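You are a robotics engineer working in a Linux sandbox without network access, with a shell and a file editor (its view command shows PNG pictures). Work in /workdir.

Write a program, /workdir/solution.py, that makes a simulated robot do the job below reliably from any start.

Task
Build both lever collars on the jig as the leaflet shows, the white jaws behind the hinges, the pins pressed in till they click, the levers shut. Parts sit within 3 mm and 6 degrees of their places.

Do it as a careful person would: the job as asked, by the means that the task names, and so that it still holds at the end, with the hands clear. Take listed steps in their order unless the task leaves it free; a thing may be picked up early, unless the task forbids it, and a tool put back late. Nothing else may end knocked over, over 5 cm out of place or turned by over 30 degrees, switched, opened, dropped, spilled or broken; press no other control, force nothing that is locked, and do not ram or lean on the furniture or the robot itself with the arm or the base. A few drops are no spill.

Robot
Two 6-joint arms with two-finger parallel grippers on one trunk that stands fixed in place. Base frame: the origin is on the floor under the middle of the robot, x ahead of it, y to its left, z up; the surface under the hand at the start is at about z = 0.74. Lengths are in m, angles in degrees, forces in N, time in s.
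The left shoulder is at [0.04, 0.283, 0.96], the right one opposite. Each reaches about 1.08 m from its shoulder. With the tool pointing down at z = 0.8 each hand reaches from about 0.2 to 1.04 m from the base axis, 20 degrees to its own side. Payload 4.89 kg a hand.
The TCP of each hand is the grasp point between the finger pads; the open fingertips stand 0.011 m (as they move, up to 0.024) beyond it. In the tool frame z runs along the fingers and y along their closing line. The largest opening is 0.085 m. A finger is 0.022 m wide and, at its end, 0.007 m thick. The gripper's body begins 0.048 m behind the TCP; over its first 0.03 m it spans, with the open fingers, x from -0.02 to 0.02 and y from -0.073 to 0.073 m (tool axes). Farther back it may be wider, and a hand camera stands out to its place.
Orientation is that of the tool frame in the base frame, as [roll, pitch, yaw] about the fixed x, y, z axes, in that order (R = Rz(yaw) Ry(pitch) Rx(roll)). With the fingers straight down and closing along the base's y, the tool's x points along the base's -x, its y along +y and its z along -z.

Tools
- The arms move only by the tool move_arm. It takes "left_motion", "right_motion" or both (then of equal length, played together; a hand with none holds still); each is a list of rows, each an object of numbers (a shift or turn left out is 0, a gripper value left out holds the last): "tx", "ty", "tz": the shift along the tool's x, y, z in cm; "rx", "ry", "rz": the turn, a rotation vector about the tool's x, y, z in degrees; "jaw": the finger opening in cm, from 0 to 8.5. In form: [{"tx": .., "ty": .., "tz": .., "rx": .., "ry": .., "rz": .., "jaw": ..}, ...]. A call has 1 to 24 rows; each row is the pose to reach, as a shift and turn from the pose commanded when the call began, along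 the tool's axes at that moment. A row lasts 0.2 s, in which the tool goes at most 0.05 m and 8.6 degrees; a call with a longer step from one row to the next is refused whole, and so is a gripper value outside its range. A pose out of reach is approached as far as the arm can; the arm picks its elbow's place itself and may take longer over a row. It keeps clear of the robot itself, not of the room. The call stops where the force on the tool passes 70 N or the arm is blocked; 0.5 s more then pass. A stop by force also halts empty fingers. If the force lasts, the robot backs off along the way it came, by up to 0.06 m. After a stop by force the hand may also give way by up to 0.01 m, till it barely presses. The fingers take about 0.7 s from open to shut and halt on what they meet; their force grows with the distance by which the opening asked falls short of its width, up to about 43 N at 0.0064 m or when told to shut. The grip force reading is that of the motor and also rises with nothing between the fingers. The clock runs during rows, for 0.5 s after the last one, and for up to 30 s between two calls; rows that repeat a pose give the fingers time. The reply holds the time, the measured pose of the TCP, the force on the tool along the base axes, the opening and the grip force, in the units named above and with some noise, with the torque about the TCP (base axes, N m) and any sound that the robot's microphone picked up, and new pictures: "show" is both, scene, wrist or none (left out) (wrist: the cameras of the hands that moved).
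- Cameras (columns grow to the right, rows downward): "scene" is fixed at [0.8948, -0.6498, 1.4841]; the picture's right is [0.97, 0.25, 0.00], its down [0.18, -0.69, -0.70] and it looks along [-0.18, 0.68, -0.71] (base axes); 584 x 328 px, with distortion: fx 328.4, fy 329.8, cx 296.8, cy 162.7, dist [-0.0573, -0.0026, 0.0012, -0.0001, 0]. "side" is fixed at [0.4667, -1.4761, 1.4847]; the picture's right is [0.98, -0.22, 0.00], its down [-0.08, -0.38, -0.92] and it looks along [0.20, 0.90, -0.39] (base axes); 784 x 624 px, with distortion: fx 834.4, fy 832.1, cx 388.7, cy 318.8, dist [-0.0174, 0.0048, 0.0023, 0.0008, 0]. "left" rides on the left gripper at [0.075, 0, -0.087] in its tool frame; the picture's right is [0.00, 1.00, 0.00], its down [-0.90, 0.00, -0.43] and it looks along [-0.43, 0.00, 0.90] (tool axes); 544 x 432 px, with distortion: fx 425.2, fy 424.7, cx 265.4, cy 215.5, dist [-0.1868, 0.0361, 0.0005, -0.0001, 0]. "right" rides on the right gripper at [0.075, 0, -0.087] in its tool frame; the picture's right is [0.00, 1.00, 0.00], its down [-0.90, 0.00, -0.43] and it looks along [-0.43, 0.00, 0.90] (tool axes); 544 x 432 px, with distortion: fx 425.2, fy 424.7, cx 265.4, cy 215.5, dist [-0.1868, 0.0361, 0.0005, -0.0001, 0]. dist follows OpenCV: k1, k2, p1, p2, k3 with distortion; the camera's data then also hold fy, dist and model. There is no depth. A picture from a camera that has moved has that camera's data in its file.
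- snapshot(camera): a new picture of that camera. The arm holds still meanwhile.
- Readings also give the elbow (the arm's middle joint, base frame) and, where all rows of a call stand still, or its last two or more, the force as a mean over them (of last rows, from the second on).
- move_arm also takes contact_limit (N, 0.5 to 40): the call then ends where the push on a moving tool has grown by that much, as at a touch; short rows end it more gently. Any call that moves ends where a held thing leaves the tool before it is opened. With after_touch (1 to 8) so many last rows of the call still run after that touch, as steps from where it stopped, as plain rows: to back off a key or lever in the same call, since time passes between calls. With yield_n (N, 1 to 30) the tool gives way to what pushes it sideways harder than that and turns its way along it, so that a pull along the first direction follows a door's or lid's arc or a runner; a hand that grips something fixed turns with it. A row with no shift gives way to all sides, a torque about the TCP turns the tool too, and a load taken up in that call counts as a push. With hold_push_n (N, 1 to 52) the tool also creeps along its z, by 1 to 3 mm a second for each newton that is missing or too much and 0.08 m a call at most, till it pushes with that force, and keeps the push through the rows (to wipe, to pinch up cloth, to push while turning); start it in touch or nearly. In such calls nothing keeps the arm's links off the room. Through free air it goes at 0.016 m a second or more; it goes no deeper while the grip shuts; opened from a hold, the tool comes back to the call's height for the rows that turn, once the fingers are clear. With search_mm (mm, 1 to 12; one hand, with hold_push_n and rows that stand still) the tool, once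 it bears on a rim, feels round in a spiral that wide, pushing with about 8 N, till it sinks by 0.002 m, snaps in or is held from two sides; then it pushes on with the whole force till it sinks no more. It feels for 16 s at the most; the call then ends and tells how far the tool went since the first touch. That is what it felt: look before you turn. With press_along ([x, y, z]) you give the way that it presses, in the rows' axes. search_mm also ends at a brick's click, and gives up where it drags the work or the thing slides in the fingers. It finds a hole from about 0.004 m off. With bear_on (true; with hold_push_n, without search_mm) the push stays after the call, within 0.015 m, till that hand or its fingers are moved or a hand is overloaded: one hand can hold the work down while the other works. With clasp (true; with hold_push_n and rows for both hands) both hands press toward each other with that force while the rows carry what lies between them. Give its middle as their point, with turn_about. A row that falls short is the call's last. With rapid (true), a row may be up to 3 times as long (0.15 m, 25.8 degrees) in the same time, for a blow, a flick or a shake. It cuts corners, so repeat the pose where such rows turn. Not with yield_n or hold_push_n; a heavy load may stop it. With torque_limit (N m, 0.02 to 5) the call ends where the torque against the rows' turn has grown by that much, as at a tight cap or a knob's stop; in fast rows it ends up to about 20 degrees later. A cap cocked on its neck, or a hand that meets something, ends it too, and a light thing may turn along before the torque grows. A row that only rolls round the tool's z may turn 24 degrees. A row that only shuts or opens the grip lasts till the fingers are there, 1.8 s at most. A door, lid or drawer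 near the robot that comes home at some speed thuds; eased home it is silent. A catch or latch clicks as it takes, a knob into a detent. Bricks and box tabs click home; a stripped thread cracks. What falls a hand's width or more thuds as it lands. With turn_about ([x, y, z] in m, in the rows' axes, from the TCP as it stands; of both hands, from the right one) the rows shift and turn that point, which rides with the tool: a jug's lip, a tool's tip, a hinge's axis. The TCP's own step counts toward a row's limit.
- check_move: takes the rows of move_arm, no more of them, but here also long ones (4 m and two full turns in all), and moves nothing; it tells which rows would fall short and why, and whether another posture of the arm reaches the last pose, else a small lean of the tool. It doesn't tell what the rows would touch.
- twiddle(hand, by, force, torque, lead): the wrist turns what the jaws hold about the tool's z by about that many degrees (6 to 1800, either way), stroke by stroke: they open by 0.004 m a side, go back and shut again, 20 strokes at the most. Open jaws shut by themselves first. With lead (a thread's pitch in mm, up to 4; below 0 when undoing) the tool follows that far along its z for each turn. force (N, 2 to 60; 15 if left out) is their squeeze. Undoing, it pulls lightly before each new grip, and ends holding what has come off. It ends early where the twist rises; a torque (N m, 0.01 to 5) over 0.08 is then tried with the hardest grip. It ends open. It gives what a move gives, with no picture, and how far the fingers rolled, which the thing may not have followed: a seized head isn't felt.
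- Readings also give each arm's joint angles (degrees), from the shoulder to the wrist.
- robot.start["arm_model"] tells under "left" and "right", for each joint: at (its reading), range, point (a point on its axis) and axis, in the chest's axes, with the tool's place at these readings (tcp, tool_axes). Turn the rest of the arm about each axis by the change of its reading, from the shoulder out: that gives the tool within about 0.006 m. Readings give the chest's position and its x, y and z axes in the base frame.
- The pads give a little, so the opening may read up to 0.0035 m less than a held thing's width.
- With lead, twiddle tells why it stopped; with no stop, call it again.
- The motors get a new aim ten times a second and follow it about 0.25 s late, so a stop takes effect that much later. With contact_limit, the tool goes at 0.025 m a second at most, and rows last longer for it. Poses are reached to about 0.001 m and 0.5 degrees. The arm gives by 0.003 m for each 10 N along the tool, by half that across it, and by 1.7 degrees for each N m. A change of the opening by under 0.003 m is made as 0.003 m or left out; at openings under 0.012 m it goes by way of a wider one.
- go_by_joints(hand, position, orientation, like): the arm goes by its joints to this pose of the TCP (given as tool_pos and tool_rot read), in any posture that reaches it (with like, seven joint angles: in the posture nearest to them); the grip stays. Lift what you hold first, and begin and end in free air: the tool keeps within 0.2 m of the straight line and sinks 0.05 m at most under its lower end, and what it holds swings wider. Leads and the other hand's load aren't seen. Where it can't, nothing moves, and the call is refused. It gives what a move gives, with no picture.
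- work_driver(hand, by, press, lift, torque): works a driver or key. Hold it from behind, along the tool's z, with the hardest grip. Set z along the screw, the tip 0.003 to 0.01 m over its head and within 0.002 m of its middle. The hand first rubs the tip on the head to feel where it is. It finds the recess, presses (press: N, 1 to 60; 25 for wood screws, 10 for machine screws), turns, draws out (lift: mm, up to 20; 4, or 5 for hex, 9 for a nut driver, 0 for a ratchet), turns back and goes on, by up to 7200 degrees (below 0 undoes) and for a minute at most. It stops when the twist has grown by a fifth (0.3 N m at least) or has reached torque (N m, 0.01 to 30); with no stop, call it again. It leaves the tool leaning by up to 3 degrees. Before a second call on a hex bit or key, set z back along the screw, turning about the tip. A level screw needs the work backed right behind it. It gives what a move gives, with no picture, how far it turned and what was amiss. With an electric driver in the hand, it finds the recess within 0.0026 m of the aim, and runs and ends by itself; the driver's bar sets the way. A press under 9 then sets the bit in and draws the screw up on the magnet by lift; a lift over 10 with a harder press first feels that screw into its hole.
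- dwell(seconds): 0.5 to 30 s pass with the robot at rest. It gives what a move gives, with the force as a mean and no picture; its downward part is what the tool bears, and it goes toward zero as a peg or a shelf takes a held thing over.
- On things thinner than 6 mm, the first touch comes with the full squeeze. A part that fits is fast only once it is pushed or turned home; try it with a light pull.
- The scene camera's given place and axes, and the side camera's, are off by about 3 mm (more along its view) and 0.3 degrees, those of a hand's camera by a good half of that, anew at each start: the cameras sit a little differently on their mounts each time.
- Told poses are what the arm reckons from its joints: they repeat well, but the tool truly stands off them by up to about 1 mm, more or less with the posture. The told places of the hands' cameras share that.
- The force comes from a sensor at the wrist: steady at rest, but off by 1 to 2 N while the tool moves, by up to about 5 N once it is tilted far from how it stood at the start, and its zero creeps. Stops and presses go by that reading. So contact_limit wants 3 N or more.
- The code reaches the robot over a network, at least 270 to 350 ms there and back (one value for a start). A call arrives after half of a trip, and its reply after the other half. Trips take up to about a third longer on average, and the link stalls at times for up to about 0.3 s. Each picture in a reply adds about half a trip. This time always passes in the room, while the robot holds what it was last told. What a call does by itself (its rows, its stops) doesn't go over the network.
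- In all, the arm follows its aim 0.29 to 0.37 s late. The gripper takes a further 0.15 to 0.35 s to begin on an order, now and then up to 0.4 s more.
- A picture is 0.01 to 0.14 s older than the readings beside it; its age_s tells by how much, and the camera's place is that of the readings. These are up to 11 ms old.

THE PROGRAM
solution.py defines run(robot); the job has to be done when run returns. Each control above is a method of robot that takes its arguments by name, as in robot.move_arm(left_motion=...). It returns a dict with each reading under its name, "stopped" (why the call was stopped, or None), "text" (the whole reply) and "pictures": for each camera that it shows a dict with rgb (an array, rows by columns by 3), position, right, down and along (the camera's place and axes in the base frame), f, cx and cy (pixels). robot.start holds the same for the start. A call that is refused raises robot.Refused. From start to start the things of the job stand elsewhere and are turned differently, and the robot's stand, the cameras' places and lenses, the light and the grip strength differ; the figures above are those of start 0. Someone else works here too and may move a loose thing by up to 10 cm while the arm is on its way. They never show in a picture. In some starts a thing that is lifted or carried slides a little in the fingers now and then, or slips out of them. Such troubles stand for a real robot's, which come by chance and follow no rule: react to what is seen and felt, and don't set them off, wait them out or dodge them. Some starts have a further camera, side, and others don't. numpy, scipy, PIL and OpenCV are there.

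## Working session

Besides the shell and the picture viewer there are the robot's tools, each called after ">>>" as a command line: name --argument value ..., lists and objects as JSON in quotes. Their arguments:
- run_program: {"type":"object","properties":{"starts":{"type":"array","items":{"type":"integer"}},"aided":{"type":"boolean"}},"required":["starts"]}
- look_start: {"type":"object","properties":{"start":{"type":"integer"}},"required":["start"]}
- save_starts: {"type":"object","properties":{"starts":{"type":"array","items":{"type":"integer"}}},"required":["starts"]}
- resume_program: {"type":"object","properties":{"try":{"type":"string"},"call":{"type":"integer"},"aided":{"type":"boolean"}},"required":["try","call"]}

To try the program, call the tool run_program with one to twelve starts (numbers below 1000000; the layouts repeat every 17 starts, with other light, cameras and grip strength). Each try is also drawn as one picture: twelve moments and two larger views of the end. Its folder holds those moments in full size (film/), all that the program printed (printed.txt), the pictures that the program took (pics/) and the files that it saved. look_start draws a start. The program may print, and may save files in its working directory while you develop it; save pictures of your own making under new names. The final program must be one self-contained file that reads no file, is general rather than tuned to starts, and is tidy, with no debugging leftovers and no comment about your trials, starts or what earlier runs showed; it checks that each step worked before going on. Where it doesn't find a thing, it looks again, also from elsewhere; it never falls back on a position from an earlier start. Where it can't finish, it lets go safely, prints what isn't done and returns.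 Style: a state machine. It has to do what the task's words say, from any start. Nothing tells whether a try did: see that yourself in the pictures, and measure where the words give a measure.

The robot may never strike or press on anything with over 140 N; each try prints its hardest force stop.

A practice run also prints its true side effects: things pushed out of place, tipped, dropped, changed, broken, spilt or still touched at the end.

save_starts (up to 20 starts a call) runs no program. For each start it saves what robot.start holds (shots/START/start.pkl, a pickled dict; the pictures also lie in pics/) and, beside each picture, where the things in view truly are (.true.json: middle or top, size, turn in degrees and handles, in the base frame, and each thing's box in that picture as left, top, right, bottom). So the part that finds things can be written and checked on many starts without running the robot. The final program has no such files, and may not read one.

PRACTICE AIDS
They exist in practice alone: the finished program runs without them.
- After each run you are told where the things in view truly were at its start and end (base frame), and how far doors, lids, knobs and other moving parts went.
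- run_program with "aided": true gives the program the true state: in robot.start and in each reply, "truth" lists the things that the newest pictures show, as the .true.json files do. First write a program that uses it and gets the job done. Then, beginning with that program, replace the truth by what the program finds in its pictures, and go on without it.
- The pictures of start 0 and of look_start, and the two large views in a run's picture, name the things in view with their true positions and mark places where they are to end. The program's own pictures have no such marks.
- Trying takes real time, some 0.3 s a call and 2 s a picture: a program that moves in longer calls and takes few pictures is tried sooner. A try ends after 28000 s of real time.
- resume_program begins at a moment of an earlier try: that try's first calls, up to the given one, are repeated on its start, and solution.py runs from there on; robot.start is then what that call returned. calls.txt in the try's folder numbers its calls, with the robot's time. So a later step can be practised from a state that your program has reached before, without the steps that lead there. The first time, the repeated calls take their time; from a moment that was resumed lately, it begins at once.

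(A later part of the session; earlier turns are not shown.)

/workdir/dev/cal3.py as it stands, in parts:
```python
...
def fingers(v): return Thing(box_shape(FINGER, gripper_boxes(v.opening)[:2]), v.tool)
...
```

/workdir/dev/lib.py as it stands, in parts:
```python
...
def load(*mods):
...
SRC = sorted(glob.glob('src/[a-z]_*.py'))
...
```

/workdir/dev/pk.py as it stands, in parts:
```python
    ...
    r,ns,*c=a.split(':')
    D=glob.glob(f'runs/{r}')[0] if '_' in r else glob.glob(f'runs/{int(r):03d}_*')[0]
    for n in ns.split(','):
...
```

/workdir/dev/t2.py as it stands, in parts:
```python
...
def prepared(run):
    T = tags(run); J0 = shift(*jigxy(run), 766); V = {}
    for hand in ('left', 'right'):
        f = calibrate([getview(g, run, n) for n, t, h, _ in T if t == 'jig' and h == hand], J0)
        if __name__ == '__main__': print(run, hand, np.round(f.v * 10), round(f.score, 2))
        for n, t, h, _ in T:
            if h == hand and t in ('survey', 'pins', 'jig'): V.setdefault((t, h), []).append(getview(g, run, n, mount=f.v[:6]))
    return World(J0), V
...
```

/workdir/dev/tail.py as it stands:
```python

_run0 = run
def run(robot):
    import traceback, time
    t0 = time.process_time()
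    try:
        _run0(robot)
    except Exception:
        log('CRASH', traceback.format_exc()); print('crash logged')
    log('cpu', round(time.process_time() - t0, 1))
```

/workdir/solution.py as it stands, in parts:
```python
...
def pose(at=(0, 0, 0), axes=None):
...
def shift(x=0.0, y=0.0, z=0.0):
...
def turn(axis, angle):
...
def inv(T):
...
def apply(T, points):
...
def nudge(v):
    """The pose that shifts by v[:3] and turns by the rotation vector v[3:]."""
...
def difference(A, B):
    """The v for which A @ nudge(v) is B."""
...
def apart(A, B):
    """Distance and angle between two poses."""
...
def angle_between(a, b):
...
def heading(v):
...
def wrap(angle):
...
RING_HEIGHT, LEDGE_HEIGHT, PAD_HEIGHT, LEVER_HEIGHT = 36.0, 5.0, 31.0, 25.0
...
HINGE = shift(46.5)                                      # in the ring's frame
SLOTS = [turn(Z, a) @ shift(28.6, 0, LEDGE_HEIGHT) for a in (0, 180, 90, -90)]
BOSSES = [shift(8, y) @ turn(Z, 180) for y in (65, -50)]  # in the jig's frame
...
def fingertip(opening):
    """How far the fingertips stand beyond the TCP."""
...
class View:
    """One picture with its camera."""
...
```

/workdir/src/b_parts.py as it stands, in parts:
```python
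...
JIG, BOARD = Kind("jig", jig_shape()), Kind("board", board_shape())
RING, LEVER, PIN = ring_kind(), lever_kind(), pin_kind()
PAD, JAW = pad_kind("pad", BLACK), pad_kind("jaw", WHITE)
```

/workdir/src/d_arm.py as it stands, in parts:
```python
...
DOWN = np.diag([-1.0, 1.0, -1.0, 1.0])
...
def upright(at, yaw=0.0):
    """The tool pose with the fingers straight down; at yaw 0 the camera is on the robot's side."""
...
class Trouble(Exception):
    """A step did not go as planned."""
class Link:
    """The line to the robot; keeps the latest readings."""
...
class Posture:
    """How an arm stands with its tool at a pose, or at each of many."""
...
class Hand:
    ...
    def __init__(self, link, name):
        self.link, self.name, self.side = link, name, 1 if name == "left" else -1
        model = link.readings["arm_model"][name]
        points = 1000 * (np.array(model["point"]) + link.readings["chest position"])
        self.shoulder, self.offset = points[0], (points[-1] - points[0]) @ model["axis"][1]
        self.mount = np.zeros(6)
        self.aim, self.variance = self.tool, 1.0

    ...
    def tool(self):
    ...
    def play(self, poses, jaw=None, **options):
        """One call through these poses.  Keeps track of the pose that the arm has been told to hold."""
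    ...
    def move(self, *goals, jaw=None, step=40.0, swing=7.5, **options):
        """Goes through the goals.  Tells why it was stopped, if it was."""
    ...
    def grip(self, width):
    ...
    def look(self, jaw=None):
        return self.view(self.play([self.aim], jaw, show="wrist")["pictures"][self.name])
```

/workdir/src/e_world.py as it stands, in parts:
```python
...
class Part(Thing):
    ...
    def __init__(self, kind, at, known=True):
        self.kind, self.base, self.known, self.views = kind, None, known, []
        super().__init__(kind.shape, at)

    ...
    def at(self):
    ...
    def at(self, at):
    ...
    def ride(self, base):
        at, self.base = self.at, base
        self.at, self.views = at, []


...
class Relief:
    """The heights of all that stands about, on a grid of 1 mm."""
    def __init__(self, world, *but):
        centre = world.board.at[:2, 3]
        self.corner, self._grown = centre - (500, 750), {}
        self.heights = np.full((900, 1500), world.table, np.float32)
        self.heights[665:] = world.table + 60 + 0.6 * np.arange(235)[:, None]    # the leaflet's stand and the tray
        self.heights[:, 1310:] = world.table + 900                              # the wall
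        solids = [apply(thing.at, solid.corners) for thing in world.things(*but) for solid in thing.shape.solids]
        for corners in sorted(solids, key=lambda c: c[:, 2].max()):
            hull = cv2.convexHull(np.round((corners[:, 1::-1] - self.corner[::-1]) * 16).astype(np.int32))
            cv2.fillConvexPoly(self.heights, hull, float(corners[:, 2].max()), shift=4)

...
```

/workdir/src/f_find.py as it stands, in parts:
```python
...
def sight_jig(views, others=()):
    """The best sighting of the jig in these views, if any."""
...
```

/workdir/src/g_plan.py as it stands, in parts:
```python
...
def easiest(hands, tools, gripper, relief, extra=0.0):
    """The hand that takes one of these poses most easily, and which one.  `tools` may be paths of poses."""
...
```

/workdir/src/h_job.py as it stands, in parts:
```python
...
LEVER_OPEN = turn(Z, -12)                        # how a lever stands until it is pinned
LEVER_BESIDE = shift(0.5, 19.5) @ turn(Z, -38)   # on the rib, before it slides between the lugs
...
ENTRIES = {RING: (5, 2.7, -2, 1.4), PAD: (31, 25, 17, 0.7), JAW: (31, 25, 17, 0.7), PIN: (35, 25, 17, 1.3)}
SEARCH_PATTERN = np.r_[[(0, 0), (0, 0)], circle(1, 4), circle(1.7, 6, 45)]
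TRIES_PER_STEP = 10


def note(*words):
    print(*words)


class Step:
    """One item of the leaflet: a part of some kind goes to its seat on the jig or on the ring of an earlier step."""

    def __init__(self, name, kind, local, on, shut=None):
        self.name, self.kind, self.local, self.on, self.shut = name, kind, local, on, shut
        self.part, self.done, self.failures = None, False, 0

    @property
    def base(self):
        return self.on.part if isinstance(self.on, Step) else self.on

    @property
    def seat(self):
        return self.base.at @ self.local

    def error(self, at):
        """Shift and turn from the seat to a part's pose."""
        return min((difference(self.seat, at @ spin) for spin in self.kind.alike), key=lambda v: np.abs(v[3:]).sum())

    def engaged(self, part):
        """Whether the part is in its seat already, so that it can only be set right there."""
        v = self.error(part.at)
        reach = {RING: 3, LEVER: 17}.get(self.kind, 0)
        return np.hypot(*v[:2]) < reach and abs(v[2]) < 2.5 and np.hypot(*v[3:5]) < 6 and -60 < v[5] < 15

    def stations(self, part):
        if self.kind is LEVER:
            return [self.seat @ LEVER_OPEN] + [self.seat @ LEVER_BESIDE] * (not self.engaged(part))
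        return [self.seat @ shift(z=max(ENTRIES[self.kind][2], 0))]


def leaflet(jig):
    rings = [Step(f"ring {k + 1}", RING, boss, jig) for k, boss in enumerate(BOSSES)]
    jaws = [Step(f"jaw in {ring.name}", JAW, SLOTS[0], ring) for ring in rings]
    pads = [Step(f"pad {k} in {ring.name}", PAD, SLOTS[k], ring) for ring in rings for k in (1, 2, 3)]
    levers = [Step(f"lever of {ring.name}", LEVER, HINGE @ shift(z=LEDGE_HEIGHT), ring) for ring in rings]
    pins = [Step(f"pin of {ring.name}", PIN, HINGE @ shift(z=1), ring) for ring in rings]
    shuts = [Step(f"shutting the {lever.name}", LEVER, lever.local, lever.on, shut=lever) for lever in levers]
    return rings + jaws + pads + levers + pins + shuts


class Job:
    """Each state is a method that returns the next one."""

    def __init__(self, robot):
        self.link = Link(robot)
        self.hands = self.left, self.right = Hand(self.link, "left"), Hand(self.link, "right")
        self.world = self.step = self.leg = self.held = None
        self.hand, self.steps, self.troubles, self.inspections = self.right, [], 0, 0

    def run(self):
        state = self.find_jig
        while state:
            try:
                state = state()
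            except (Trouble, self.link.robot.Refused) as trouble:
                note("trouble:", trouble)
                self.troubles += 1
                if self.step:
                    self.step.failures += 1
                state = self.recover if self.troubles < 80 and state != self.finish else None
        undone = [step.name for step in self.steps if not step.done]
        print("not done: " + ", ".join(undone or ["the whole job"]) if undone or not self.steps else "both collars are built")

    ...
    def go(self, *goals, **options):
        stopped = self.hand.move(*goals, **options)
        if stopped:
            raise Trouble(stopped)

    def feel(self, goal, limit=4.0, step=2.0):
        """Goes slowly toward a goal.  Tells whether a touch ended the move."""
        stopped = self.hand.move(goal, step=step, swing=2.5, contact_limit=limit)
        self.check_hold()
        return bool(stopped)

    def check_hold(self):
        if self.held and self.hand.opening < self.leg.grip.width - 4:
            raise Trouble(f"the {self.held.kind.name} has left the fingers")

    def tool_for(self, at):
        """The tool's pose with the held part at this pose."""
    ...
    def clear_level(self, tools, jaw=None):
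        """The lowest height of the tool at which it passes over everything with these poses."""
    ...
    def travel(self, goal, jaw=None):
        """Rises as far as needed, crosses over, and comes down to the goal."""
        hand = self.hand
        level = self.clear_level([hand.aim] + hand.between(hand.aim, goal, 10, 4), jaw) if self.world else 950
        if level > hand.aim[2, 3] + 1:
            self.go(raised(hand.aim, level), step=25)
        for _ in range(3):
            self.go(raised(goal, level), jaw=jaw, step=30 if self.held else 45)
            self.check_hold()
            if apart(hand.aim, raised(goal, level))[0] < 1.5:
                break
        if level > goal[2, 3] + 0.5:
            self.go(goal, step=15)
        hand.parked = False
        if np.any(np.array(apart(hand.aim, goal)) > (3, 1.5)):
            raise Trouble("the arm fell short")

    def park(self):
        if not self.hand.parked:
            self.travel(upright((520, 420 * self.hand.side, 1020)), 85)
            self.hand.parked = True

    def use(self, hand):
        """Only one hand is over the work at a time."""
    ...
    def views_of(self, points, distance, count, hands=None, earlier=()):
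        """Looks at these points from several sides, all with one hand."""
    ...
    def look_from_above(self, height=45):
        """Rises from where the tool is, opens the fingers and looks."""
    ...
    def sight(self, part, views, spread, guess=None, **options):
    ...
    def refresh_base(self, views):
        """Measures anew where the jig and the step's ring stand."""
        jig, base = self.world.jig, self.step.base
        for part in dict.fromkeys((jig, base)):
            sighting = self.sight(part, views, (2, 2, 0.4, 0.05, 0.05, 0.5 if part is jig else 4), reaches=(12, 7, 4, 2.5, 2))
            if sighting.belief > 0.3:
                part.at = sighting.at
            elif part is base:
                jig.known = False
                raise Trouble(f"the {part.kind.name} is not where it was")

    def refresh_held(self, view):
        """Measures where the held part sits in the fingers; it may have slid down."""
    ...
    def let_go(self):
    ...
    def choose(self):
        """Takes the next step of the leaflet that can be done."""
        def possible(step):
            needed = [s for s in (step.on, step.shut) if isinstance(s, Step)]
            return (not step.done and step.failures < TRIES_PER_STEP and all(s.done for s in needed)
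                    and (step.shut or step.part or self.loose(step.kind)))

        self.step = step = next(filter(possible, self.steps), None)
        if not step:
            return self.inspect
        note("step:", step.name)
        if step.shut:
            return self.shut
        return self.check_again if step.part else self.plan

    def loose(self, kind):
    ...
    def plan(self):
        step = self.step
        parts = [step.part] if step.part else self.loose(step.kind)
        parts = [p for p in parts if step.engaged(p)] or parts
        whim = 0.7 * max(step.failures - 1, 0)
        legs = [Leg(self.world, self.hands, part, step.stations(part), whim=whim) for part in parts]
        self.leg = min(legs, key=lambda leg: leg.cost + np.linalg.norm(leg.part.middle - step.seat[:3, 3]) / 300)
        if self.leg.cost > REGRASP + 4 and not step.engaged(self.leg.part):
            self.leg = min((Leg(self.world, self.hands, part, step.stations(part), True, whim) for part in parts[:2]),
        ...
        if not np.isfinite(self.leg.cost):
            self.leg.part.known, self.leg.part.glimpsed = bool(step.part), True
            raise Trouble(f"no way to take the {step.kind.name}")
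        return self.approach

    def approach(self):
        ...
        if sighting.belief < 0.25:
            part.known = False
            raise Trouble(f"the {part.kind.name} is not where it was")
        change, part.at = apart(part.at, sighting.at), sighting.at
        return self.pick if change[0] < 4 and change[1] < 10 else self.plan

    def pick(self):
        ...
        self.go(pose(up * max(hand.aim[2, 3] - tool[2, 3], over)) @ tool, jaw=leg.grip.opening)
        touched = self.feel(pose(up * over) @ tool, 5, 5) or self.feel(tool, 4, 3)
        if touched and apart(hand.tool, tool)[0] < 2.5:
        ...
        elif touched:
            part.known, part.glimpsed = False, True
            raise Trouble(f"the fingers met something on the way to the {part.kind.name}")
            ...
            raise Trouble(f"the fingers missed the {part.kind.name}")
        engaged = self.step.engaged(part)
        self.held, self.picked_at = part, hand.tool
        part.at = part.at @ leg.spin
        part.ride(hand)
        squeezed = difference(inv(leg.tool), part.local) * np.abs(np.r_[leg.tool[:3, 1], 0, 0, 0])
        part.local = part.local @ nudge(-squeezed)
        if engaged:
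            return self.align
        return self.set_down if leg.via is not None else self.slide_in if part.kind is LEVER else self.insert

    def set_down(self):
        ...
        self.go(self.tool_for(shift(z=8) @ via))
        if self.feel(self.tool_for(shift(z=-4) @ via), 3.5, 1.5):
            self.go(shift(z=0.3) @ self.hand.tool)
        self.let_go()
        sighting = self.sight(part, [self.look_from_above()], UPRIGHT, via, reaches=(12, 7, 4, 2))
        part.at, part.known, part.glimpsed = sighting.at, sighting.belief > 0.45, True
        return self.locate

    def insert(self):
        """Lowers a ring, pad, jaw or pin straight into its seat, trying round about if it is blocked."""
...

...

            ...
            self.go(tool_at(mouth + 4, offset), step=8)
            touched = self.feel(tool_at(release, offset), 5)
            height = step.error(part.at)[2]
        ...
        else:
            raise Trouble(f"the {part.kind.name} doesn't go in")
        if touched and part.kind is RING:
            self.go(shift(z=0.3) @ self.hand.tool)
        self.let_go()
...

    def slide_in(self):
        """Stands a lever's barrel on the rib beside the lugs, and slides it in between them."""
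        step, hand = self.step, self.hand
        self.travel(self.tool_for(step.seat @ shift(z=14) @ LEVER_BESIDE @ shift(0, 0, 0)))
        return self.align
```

```bash
cd /workdir && python - <<'E'
import re
p='src/h_job.py'; s=open(p).read()

s=s.replace('''TRIES_PER_STEP = 10


def note(*words):
    print(*words)
''','''SLIDE_GAPS = (0.55, 0.9, 0.3, 0.55, 1.2)         # between a sliding lever and the rib, try by try
PRESS_FORCES = {PIN: (15, 25, 35, 45, 52, 52), PAD: (8, 20), JAW: (8, 20)}
TRIES_PER_STEP, MOST_TROUBLES = 10, 60


def note(*words):
    print(*words)


def raised(T, level):
    return shift(z=max(level - T[2, 3], 0)) @ T
''')

a=s.index('class Step:'); b=s.index('class Job:')
s=s[:a]+'''class Step:
    """One item of the leaflet: a part of some kind goes to its seat on the jig or on the ring of an earlier step.

    `after` are the steps that must be done first.  A step that `shuts` an earlier one turns that one's lever home.
    """

    def __init__(self, name, kind, local, on, after=(), shuts=None):
        self.name, self.kind, self.local, self.on, self.after, self.shuts = name, kind, local, on, after, shuts
        self.part, self.done, self.failures = None, False, 0

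    @property
    def base(self):
        return self.on.part if isinstance(self.on, Step) else self.on

    @property
    def seat(self):
        return self.base.at @ self.local

    def error(self, at):
        """Shift and turn from the seat to a part's pose."""
        return min((difference(self.seat, at @ spin) for spin in self.kind.alike), key=lambda v: np.abs(v[3:]).sum())

    def engaged(self, part):
        """Whether the part is in its seat already, so that it is to be set right there."""
        v = self.error(part.at)
        aside, above, tilt = {RING: (3, 2.5, 6), LEVER: (14, 3.5, 10)}.get(self.kind, (2, 22, 7))
        return np.hypot(*v[:2]) < aside and -3.5 < v[2] < above and np.hypot(*v[3:5]) < tilt and -70 < v[5] < 15

    def sits(self):
        """Whether the step's part is where the step is to bring it."""
        v = self.error(self.part.at)
        if self.kind is LEVER:
            return abs(v[5] - 0.5) < 2.2 if self.shuts else np.hypot(*v[:2]) < 1.3 and -26 < v[5] < 4
        return np.hypot(*v[:2]) < 2.4 and v[2] < 2.2 and abs(v[5]) < (3 if self.kind is RING else 10)

    def stations(self, part):
        if self.kind is LEVER:
            return [self.seat @ LEVER_OPEN] + [self.seat @ LEVER_BESIDE] * (not self.engaged(part))
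        return [self.seat @ shift(z=max(ENTRIES[self.kind][2], 0))]


def leaflet(jig):
    rings = [Step(f"ring {k + 1}", RING, boss, jig) for k, boss in enumerate(BOSSES)]
    jaws = [Step(f"jaw in {ring.name}", JAW, SLOTS[0], ring, [ring]) for ring in rings]
    pads = [Step(f"pad {k} in {ring.name}", PAD, SLOTS[k], ring, [ring]) for ring in rings for k in (1, 2, 3)]
    levers = [Step(f"lever of {ring.name}", LEVER, HINGE @ shift(z=LEDGE_HEIGHT), ring, [ring]) for ring in rings]
    pins = [Step(f"pin of {lever.on.name}", PIN, HINGE @ shift(z=1), lever.on, [lever.on, lever]) for lever in levers]
    shuts = [Step(f"shutting the {lever.name}", LEVER, lever.local, lever.on, [lever.on, pin], lever)
             for lever, pin in zip(levers, pins)]
    return rings + jaws + pads + levers + pins + shuts


'''+s[b:]

s=s.replace('''        self.world = self.step = self.leg = self.held = None
''','''        self.world = self.step = self.leg = self.held = self.picked_at = self.origin = None
''')
s=s.replace('''state = self.recover if self.troubles < 80 and state != self.finish else None''','''state = self.recover if self.troubles < MOST_TROUBLES + 5 else None''')

s=s.replace('''    def feel(self, goal, limit=4.0, step=2.0):
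        """Goes slowly toward a goal.  Tells whether a touch ended the move."""
        stopped = self.hand.move(goal, step=step, swing=2.5, contact_limit=limit)
        self.check_hold()
        return bool(stopped)

    def check_hold(self):
        if self.held and self.hand.opening < self.leg.grip.width - 4:
            raise Trouble(f"the {self.held.kind.name} has left the fingers")
''','''    def feel(self, *goals, limit=4.0, step=2.0):
        """Goes slowly through the goals.  Tells whether a touch ended the move."""
        stopped = self.hand.move(*goals, step=step, swing=2.5, contact_limit=limit)
        self.check_hold(stopped)
        return bool(stopped)

    def check_hold(self, stopped):
        part = self.held
        if part and (self.hand.opening < self.leg.grip.width - 3.5 or "left the tool" in (stopped or "")):
            self.held = None
            part.ride(None)
            part.lose(glimpsed=False)
            raise Trouble(f"the {part.kind.name} has left the fingers")
''')
s=s.replace('''        stopped = self.hand.move(*goals, **options)
        if stopped:
            raise Trouble(stopped)
''','''        stopped = self.hand.move(*goals, **options)
        self.check_hold(stopped)
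        if stopped:
            raise Trouble(stopped)
''')
s=s.replace('''            self.go(raised(goal, level), jaw=jaw, step=30 if self.held else 45)
            self.check_hold()
''','''            self.go(raised(goal, level), jaw=jaw, step=30 if self.held else 45)
''')
s=s.replace('upright((520, 420 * self.hand.side, 1020))','upright((520, 400 * self.hand.side, 1020))')
s=s.replace('''            elif part is base:
                jig.known = False
''','''            elif part is base:
                jig.known = False
                for step in self.step.after[:1]:
                    step.done = False
''')
s=s.replace('''        def possible(step):
            needed = [s for s in (step.on, step.shut) if isinstance(s, Step)]
            return (not step.done and step.failures < TRIES_PER_STEP and all(s.done for s in needed)
                    and (step.shut or step.part or self.loose(step.kind)))
''','''        def possible(step):
            return (not step.done and step.failures < TRIES_PER_STEP and all(s.done for s in step.after)
                    and (step.shuts or step.part or self.loose(step.kind)))
''')
s=s.replace('''        if step.shut:
            return self.shut
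        return self.check_again if step.part else self.plan
''','''        if step.shuts:
            step.part = step.shuts.part
            return self.shut
        step.part = step.part or next(filter(step.engaged, self.loose(step.kind)), None)
        return self.check_again if step.part else self.plan
''')
s=s.replace('''        parts = [p for p in parts if step.engaged(p)] or parts
''','')
s=s.replace('''            self.leg.part.known, self.leg.part.glimpsed = bool(step.part), True
''','''            self.leg.part.lose()
''')
s=s.replace('''            part.known = False
            raise Trouble(f"the {part.kind.name} is not where it was")
        change''','''            part.lose(glimpsed=False)
            raise Trouble(f"the {part.kind.name} is not where it was")
        change''')
s=s.replace('part.known, part.glimpsed = False, True','part.lose()')
s=s.replace("self.feel(pose(up * over) @ tool, 5, 5) or self.feel(tool, 4, 3)","self.feel(pose(up * over) @ tool, limit=5, step=5) or self.feel(tool, step=3)")
s=s.replace('''        engaged = self.step.engaged(part)
        self.held, self.picked_at = part, hand.tool
        part.at = part.at @ leg.spin
        part.ride(hand)
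        squeezed = difference(inv(leg.tool), part.local) * np.abs(np.r_[leg.tool[:3, 1], 0, 0, 0])
        part.local = part.local @ nudge(-squeezed)
        if engaged:
            return self.align
''','''        part.at = part.at @ leg.spin
        self.held, self.picked_at, self.origin = part, hand.tool, part.at
        part.ride(hand)
        part.local[1, 3] = inv(leg.tool)[1, 3]
        if part is self.step.part:
            return self.align
''')
s=s.replace("self.feel(self.tool_for(shift(z=-4) @ via), 3.5, 1.5)","self.feel(self.tool_for(shift(z=-4) @ via), limit=3.5, step=1.5)")
s=s.replace('''        part.at, part.known, part.glimpsed = sighting.at, sighting.belief > 0.45, True
        return self.locate
''','''        part.at = sighting.at
        if sighting.belief < 0.45:
            part.lose()
        return self.locate
''')
s=s.replace("self.feel(tool_at(release, offset), 5)","self.feel(tool_at(release, offset), limit=5)")
s=s.replace('''        else:
            raise Trouble(f"the {part.kind.name} doesn't go in")
''','''        else:
            for earlier in step.after:
                earlier.done = False
            raise Trouble(f"the {part.kind.name} doesn't go in")
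''')
s=s.replace('''        self.let_go()
        step.part = part
        return self.check

    def slide_in''','''        self.let_go()
        step.part = part
        return self.check

    def slide_in''')
a=s.index('    def slide_in')
s=s[:a]+'''    def slide_in(self):
        """Stands a lever's barrel on the rib, which is as high as the lower lug, and slides it between the lugs."""
        step, part = self.step, self.held

        def tool_at(place, height):
            return self.tool_for(step.seat @ shift(z=height) @ place)

        outside = shift(8, 6) @ LEVER_BESIDE
        way = [LEVER_BESIDE @ nudge(t * difference(LEVER_BESIDE, LEVER_OPEN)) for t in np.linspace(0, 1, 4)]
        self.travel(tool_at(outside, 6))
        for gap in SLIDE_GAPS:
            view = self.hand.look()
            self.refresh_base([view])
            self.refresh_held(view)
            self.go(tool_at(outside, 4.5), tool_at(LEVER_BESIDE, 4.5), step=5)
            if self.feel(tool_at(LEVER_BESIDE, -3.5), limit=3.5, step=0.8):
                part.at = shift(z=-step.error(part.at)[2]) @ part.at
                self.go(tool_at(LEVER_BESIDE, gap))
                path = [tool_at(place, gap) for place in way]
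                self.feel(*path[1:], limit=3.5)
                self.refresh_base([self.hand.look()])
                if np.hypot(*step.error(part.at)[:2]) < 4:
                    return self.align
                self.feel(path[0], limit=6)
            self.go(tool_at(outside, 6), step=5)
        raise Trouble("the lever doesn't go between the lugs")

    def align(self):
        """Sets a held ring right on its boss, or a held lever under the pin's hole, and lets it go."""
        step, part = self.step, self.held
        goal = LEVER_OPEN if part.kind is LEVER else np.eye(4)
        if part is step.part:
            view = self.hand.look()
            self.refresh_base([view])
            self.refresh_held(view)
        for _ in range(3):
            now = nudge(step.error(part.at) * (1, 1, 0, 0, 0, 1))
            if np.all(np.array(apart(now, goal)) < (0.6, 1.5)):
                break
            self.feel(step.seat @ goal @ inv(step.seat @ now) @ self.hand.tool, limit=3.5, step=1)
            self.refresh_base([self.hand.look()])
        self.let_go()
        step.part = part
        return self.check

    # -- states: checking, pressing, shutting ---------------------------------

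    def measure(self, step, views):
        """Measures how a step's part lies in its seat.  Tells whether it is seen there at all."""
        part, v = step.part, step.error(step.part.at)
        if part.kind in PRESS_FORCES:
            guesses = [step.seat @ shift(z=height) for height in (0, 6, 12, 18)]
            tries = [self.sight(part, views, (0.5, 0.5, 1.5, 0.7, 0.7, 0.7), guess, reaches=(5, 3, 2)) for guess in guesses]
        else:
            guess = step.seat @ nudge(v * (1, 1, 0, 0, 0, 1))
            tries = [self.sight(part, views, (2, 2, 0.3, 0.5, 0.5, 5), guess, reaches=(10, 6, 3, 2))]
        best = max(tries, key=lambda s: s.belief)
        if best.belief > 0.3:
            part.at = best.at
            part.ride(step.base)
        return best.belief > 0.3

    def check(self):
        """Looks at the part that has just been let go."""
        views = [self.look_from_above()]
        self.refresh_base(views)
        return self.verdict if self.measure(self.step, views) else self.check_again

    def check_again(self):
        """Looks at the step's seat from two sides."""
        step, part = self.step, self.step.part
        skin = part.kind.skin[part.kind.skin[:, 2] > part.kind.skin[:, 2].max() - 1]
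        views = self.views_of(apply(step.seat, skin[::len(skin) // 12]), 190, 2)
        self.refresh_base(views)
        if self.measure(step, views) and step.engaged(part):
            return self.verdict
        for other in self.steps:
            if other.part is part:
                other.part, other.done = None, False
        part.ride(None)
        part.lose(glimpsed=False)
        raise Trouble(f"the {part.kind.name} is not in its seat")

    def verdict(self):
        step = self.step
        step.done = step.sits() and step.kind is not PIN
        step.failures += not step.done
        if step.done or step.failures >= TRIES_PER_STEP:
            return self.choose
        return self.shut if step.shuts else self.press if step.kind in PRESS_FORCES else self.plan

    def press(self):
        """Presses a pin, or a pad that stands proud, home with the closed fingertips."""
        step, part = self.step, self.step.part
        top = apply(step.seat, (0, 0, part.shape.corners[:, 2].max()))
        height, tools = max(step.error(part.at)[2], 0), []
        for yaw, tilt in itertools.product(range(-180, 180, 30), (0, 12, -12, 24, -24)):
            corner = shift(-6.1 * np.sign(tilt), 0, fingertip(0) - 5.3)
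            tools.append(pose(top + 4.9 * Z) @ turn(Z, yaw) @ DOWN @ turn(Y, -tilt) @ inv(corner))
        tools = np.array(tools)
        hand, k = easiest(self.hands, shift(z=2) @ tools, SHUT_GRIPPER, Relief(self.world, part), 40 * (1 + tools[:, 2, 2]))
        self.use(hand)
        self.travel(shift(z=height + 10) @ tools[k], 0)
        hand.grip(0)
        clicked = False
        if self.feel(shift(z=0.3) @ tools[k]):
            for force in PRESS_FORCES[part.kind]:
                reply = hand.play([hand.aim] * 8, hold_push_n=force, press_along=(-hand.aim[2, :3]).tolist())
                clicked = "heard" in reply["text"]
                if clicked or reply["stopped"] or (part.kind is not PIN and hand.tool[2, 3] < tools[k][2, 3] + 1):
                    break
        left = hand.tool[2, 3] - tools[k][2, 3]
        hand.aim = hand.tool
        self.go(shift(z=25) @ hand.aim, step=12)
        if left > 2 and not clicked:
            raise Trouble(f"the {part.kind.name} doesn't go home")
        part.at = step.seat
        step.done = self.measure(step, [self.look_from_above(15)]) and step.sits()
        return self.choose

    def shut(self):
        """Swings a pinned lever home with the side of the closed fingers."""
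        step, part = self.step, self.step.part

        def sweep(side, margin=7):
            """The tool's poses on the way, with its x along or against the lever's outward normal."""
            finger = shift(-28.5, 50.6, 12) @ turn(Z, 37) @ shift(11, 0, fingertip(0)) @ turn(Z, 90 + 90 * side) @ DOWN
            angles = np.linspace(min(step.error(part.at)[5], 0) - margin, 1 + step.failures * 0.7, 5)
            return [step.seat @ turn(Z, angle) @ finger for angle in angles]

        hand, k = easiest(self.hands, [sweep(side) for side in (1, -1)], SHUT_GRIPPER, Relief(self.world, part))
        self.use(hand)
        self.travel(shift(z=50) @ sweep((1, -1)[k])[0], 85)
        views = [hand.look()]
        self.refresh_base(views)
        if not self.measure(step, views):
            return self.check_again
        path = sweep((1, -1)[k])
        self.go(shift(z=50) @ path[0], jaw=0)
        hand.grip(0)
        if self.feel(path[0], step=4):
            raise Trouble("the fingers met something beside the lever")
        self.feel(*path[1:], limit=3.5)
        self.go(path[1], step=5)
        return self.check

    def inspect(self):
        """Looks both collars over, and takes up again what is amiss."""
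        self.inspections += 1
        if self.inspections > 3:
            return self.finish
        amiss = []
        for ring in (step for step in self.steps if step.kind is RING and step.done):
            self.step = ring
            views = self.views_of(apply(ring.seat, (15, 10, 25)), 220, 3)
            self.refresh_base(views)
            amiss += [step for step in self.steps if ring in (step, step.on) and step.done
                      and (step.kind is not LEVER or step.shuts) and not (self.measure(step, views) and step.sits())]
        for step in amiss:
            note("amiss:", step.name)
            step.done = False
        return self.choose if amiss else self.finish

    # -- states: getting out of trouble, and ending ---------------------------

    def recover(self):
        """Frees the hand: a held part is left in its seat, or put back, or lowered where it is."""
        part, hand = self.held, self.hand
        hand.aim = hand.tool
        if part and not self.step.engaged(part):
            if self.leg.via is not self.origin:
                self.leg.via = self.origin
                return self.set_down
            self.feel(shift(z=self.world.table - apply(part.at, part.shape.corners)[:, 2].min()) @ hand.aim, step=4)
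        if part:
            self.let_go()
            part.lose()
        if self.world:
            self.go(raised(hand.aim, self.clear_level([hand.aim], 85)), step=12)
        if self.troubles >= MOST_TROUBLES:
            return self.finish
        return self.find_jig if not self.world else self.locate if self.world.parts else self.survey

    def finish(self):
        self.step = None
        for hand in (self.hand, *self.hands):
            self.hand = hand
            self.park()


def run(robot):
    Job(robot).run()
'''
open(p,'w').write(s)

p='src/e_world.py'; s=open(p).read()
s=s.replace("self.kind, self.base, self.known, self.views = kind, None, known, []","self.kind, self.base, self.known, self.glimpsed = kind, None, known, False")
s=s.replace('''        self.at, self.views = at, []
''','''        self.at = at

    def lose(self, glimpsed=True):
        """Its place is to be found anew.  One that was `glimpsed` is likely to be close to its last pose."""
        self.known, self.glimpsed = False, glimpsed
''')
s=s.replace("self.heights[:, 1310:] = world.table + 900 ","self.heights[:, 1420:] = world.table + 900 ")
open(p,'w').write(s)
p='src/d_arm.py'; s=open(p).read()
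s=s.replace("        self.mount = np.zeros(6)\n","        self.mount, self.parked = np.zeros(6), False\n")
open(p,'w').write(s)
E
cat > dev/build.sh <<'E'
#!/bin/sh
# dev/build.sh        -> solution.py with dev logging;  dev/build.sh final -> clean solution.py
cd /workdir
if [ "$1" = final ]; then cat src/[a-z]_*.py > solution.py; else cat src/[a-z]_*.py dev/hooks.py "$@" dev/tail.py > solution.py; fi
python -m py_compile solution.py && wc -l solution.py
E
chmod +x dev/build.sh
cat > dev/hooks.py <<'E'

# ---- development hooks (not part of the final program) ----
import pickle as _pickle, time as _time, os as _os
np.set_printoptions(precision=1, suppress=True, linewidth=220)
_OUT = globals().get("_OUT", ".")
_LOG = open(_OUT + "/log.txt", "w"); _TR = open(_OUT + "/trace.txt", "w"); _REC = open(_OUT + "/replies.pk", "wb")
_N = [0]; _JOB = []
def log(*a):
    print(f"[{_N[0]}]", *a, file=_LOG, flush=True)
note = lambda *a: log("##", *a)
def _record(reply, control, arguments):
    r = dict(reply)
    r["pictures"] = {k: {a: b for a, b in p.items() if a != "rgb"} for k, p in (reply.get("pictures") or {}).items()}
    _pickle.dump((control, arguments, r), _REC); _REC.flush()
_call0, _init0 = Link.call, Link.__init__
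def _init(self, robot):
    _init0(self, robot); _record(robot.start, "start", {})
Link.__init__ = _init
def _call(self, control, **arguments):
    reply = _call0(self, control, **arguments)
    _N[0] += 1
    _record(reply, control, arguments)
    R = self.readings
    extra = [l for l in reply["text"].split("\n") if not l.startswith(("left", "right", "chest", "time", "stopped in"))]
    s = ""
    for h in ("left", "right"):
        if h + "_motion" in arguments or (control == "dwell"):
            s += f" {h[0]}{len(arguments.get(h + '_motion', ()))} p{np.array(R[h + '_tool_pos']) * 1000} r{R[h + '_tool_rot']} F{R[h + '_ft_force']} w{R[h + '_grip_width'] * 1000:.1f}"
    print(f"[{_N[0]}] t{R['time']}{s}", {k: v for k, v in arguments.items() if not k.endswith("_motion") and k != "press_along"} or "", "STOP " + reply["stopped"][:80] if reply["stopped"] else "", extra or "", file=_TR, flush=True)
    return reply
Link.call = _call
_NAMES = dict(ring="collar ring", lever="cam lever", pad="rubber pad", jaw="clamp jaw", pin="hinge pin", jig="collar jig", board="collar board")
def _truth(kind, at):
    T = [t for t in _JOB[0].link.readings.get("truth", []) if t["name"] == _NAMES[kind.name] and "size" in t]
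    if not T: return ""
    m = apply(at, kind.middle)
    t = min(T, key=lambda t: np.linalg.norm(np.array(t["centre"]) * 1000 - m))
    return f"T:{m - np.array(t['centre']) * 1000} yaw {wrap(heading(at[:3, 0]) - t['yaw']):.1f} tilt {angle_between(at[:3, 2], Z):.0f}/{t['tilt']}"
def _pose(at):
    return f"{at[:3, 3]} y{heading(at[:3, 0]):.1f} t{angle_between(at[:3, 2], Z):.1f}"
_jobinit = Job.__init__
def _ji(self, robot):
    _JOB[:] = [self]; _jobinit(self, robot)
Job.__init__ = _ji
def _wrap_state(name):
    f = getattr(Job, name)
    def g(self):
        t0 = _time.process_time()
        log(f"> {name} t{self.link.readings['time']:.0f}")
        r = f(self)
        if name == "plan":
            L = self.leg
            T = L.part.at @ L.spin @ L.tool
            log(f"  leg {L.hand.name} cost {L.cost:.1f} grip {L.kind.grips.index(L.grip)} part {_pose(L.part.at)} lean {angle_between(T[:3, 2], -Z):.0f} roll {float(Posture(L.hand, T).roll):.0f} via {None if L.via is None else _pose(L.via)} cpu {_time.process_time() - t0:.1f}")
        if name == "survey":
            log("  mounts", self.left.mount, self.right.mount)
            for p in [self.world.jig, self.world.board] + self.world.parts: log("  ", p.kind.name, p.known, _pose(p.at))
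        return r
    g.__name__ = name
    setattr(Job, name, g)
for _n in "find_jig survey locate plan approach pick set_down insert slide_in align check check_again press shut inspect recover finish".split():
    _wrap_state(_n)
_SIGHTS = []
_sight0 = Job.sight
def _sight(self, part, views, spread, guess=None, **o):
    s = _sight0(self, part, views, spread, guess, **o)
    s.n, s.before = _N[0], part.at
    if _os.environ.get("KEEP"): _SIGHTS.append(s)
    if s.views:
        log(f"    sight {part.kind.name}{'*' if part is self.held else ''} b{s.belief:.2f} e{s.edges:.2f} c{s.colour:.2f} n{s.fit.count} d{np.r_[s.at[:3, 3] - part.at[:3, 3], wrap(heading(s.at[:3, 0]) - heading(part.at[:3, 0]))]} {_truth(part.kind, s.at)}")
    else: log("    sight", part.kind.name, "out of view")
    return s
Job.sight = _sight
_measure0 = Job.measure
def _measure(self, step, views):
    r = _measure0(self, step, views)
    log(f"  measure {step.name}: {r} err {step.error(step.part.at)}")
    return r
Job.measure = _measure
_search0 = search
def search(world, kind, views, around, radius):
    t0 = _time.process_time(); s = _search0(world, kind, views, around, radius)
    log(f"  search {kind.name} at {around} cpu {_time.process_time() - t0:.1f}", s and f"b{s.belief:.2f} {_pose(s.at)} {_truth(kind, s.at)}")
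    if s and _os.environ.get("KEEP"): s.n = _N[0]; _SIGHTS.append(s)
    return s
_feel0 = Job.feel
def _feel(self, *a, **k):
    r = _feel0(self, *a, **k)
    if self.held and self.step: log(f"    feel {r} err {self.step.error(self.held.at)} F{self.hand.force}")
    elif r: log(f"    feel touched, short by {self.hand.tool[:3, 3] - a[-1][:3, 3]} F{self.hand.force}")
    return r
Job.feel = _feel
_cal0 = calibrate
def calibrate(*a):
    r = _cal0(*a); log("  calibrate", r[0], _pose(r[1]), round(r[2], 2), _truth(JIG, r[1])); return r
E
cat > dev/replay.py <<'E'
"""replay.py run [upto]: runs the current source on the recorded replies of a run (offline); logs go to v/replay/."""
import sys, os; sys.path.insert(0, 'dev')
from lib import *
class Done(BaseException): pass
def rundir(r):
    return glob.glob(f'runs/{r}')[0] if '_' in r else sorted(glob.glob(f'runs/{int(r):03d}_*'))[0]
def replies(D):
    out = []
    with open(D + '/replies.pk', 'rb') as f:
        while True:
            try: out.append(pickle.load(f))
            except EOFError: return out
def with_pictures(D, n, r):
    r = dict(r); r['pictures'] = {k: dict(p, rgb=cv2.imread(f'{D}/pics/{n:03d}_{k}.png')[..., ::-1].copy()) for k, p in r['pictures'].items()}
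    return r
class Robot:
    class Refused(Exception): pass
    def __init__(self, D, upto):
        self.D, self.R, self.n, self.upto = D, replies(D), 0, upto
        self.start = with_pictures(D, 0, self.R[0][2])
    def move_arm(self, **a):
        self.n += 1
        if self.n >= len(self.R) or self.n > self.upto: raise Done('end')
        c, b, r = self.R[self.n]
        if set(a) != set(b): raise Done(f'diverged at {self.n}')
        return with_pictures(self.D, self.n, r)
def replay(run, upto=10 ** 6, own=False):
    D = rundir(run); os.makedirs('v/replay', exist_ok=True); os.environ['KEEP'] = '1'
    g = {'_OUT': 'v/replay'}
    for m in ([D + '/solution.py'] if own else SRC + ['dev/hooks.py']): exec(compile(open(m).read(), m, 'exec'), g)
    try: g['Job'](Robot(D, upto)).run()
    except Done as e: print(e)
    return g
if __name__ == '__main__':
    g = replay(sys.argv[1], int(sys.argv[2]) if len(sys.argv) > 2 else 10 ** 6)
E
dev/build.sh
cat > dev/t7.py <<'E'
# offline: sight_jig on start pictures and planner timing
import sys; sys.path.insert(0,'dev')
from lib import *
t=time.time(); g=load(*SRC); globals().update(g); print('load',round(time.time()-t,1), [(k.name,[len(x.tools) for x in k.grips]) for k in (RING,LEVER,PAD,PIN)])
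np.set_printoptions(precision=1,suppress=True)
for s in range(17):
    R=pickle.load(open(f'shots/{s}/start.pkl','rb'))
    tr=json.load(open(glob.glob(f'shots/{s}/pics/*scene.true.json')[0])); tr=tr if isinstance(tr,list) else tr['things']
    J=np.array([t for t in tr if t['name']=='collar jig'][0]['centre'])*1000
    t=time.time(); r=sight_jig([View(p) for p in R['pictures'].values()])
    print(s, r and (r.at[:3,3]-J, round(heading(r.at[:3,0]),1), round(r.belief,2), round(r.shown,2)), round(time.time()-t,1))
E
python dev/t7.py
```

```text
1967 solution.py
load 1.5 [('ring', [56, 60, 56]), ('lever', [138, 16, 408, 224, 408, 224]), ('pad', [72, 726, 4]), ('pin', [388, 102])]
0 (array([-4.9, -5.2,  4. ]), np.float64(0.3), np.float64(0.68), np.float64(1.0)) 0.4
1 (array([-1.7,  4.6,  4. ]), np.float64(0.2), np.float64(0.74), np.float64(1.0)) 0.3
2 (array([0.3, 2. , 3.9]), np.float64(-0.1), np.float64(0.61), np.float64(1.0)) 0.4
3 (array([-7.6,  0.6,  3.9]), np.float64(0.3), np.float64(0.58), np.float64(1.0)) 0.4
4 (array([0.9, 1.8, 4.3]), np.float64(-0.1), np.float64(0.5), np.float64(1.0)) 0.4
5 (array([ 8.1, -1. ,  4. ]), np.float64(-0.2), np.float64(0.79), np.float64(1.0)) 0.4
6 (array([5.3, 4.9, 4. ]), np.float64(-0.2), np.float64(0.72), np.float64(1.0)) 0.4
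7 (array([ 3.9, 12.7,  4. ]), np.float64(0.1), np.float64(0.77), np.float64(1.0)) 0.4
8 (array([1.1, 3.9, 4. ]), np.float64(-0.4), np.float64(0.67), np.float64(1.0)) 0.5
9 (array([ 0.1, -1.3,  3.9]), np.float64(-0.0), np.float64(0.58), np.float64(1.0)) 0.4
10 (array([8.5, 3. , 4. ]), np.float64(0.0), np.float64(0.69), np.float64(1.0)) 0.4
11 (array([1.2, 3. , 4. ]), np.float64(0.1), np.float64(0.72), np.float64(1.0)) 0.4
12 (array([-0.5, -3.1,  4. ]), np.float64(-0.3), np.float64(0.68), np.float64(1.0)) 0.4
13 (array([-5.5, -0.6,  3.9]), np.float64(-0.3), np.float64(0.6), np.float64(1.0)) 0.4Traceback (most recent call last):
  File "/workdir/dev/t7.py", line 9, in <module>
    J=np.array([t for t in tr if t['name']=='collar jig'][0]['centre'])*1000
               ~~~~~~~~~~~~~~~~~~~~~~~~~~~~~~~~~~~~~~~~~~^^^
IndexError: list index out of range
```

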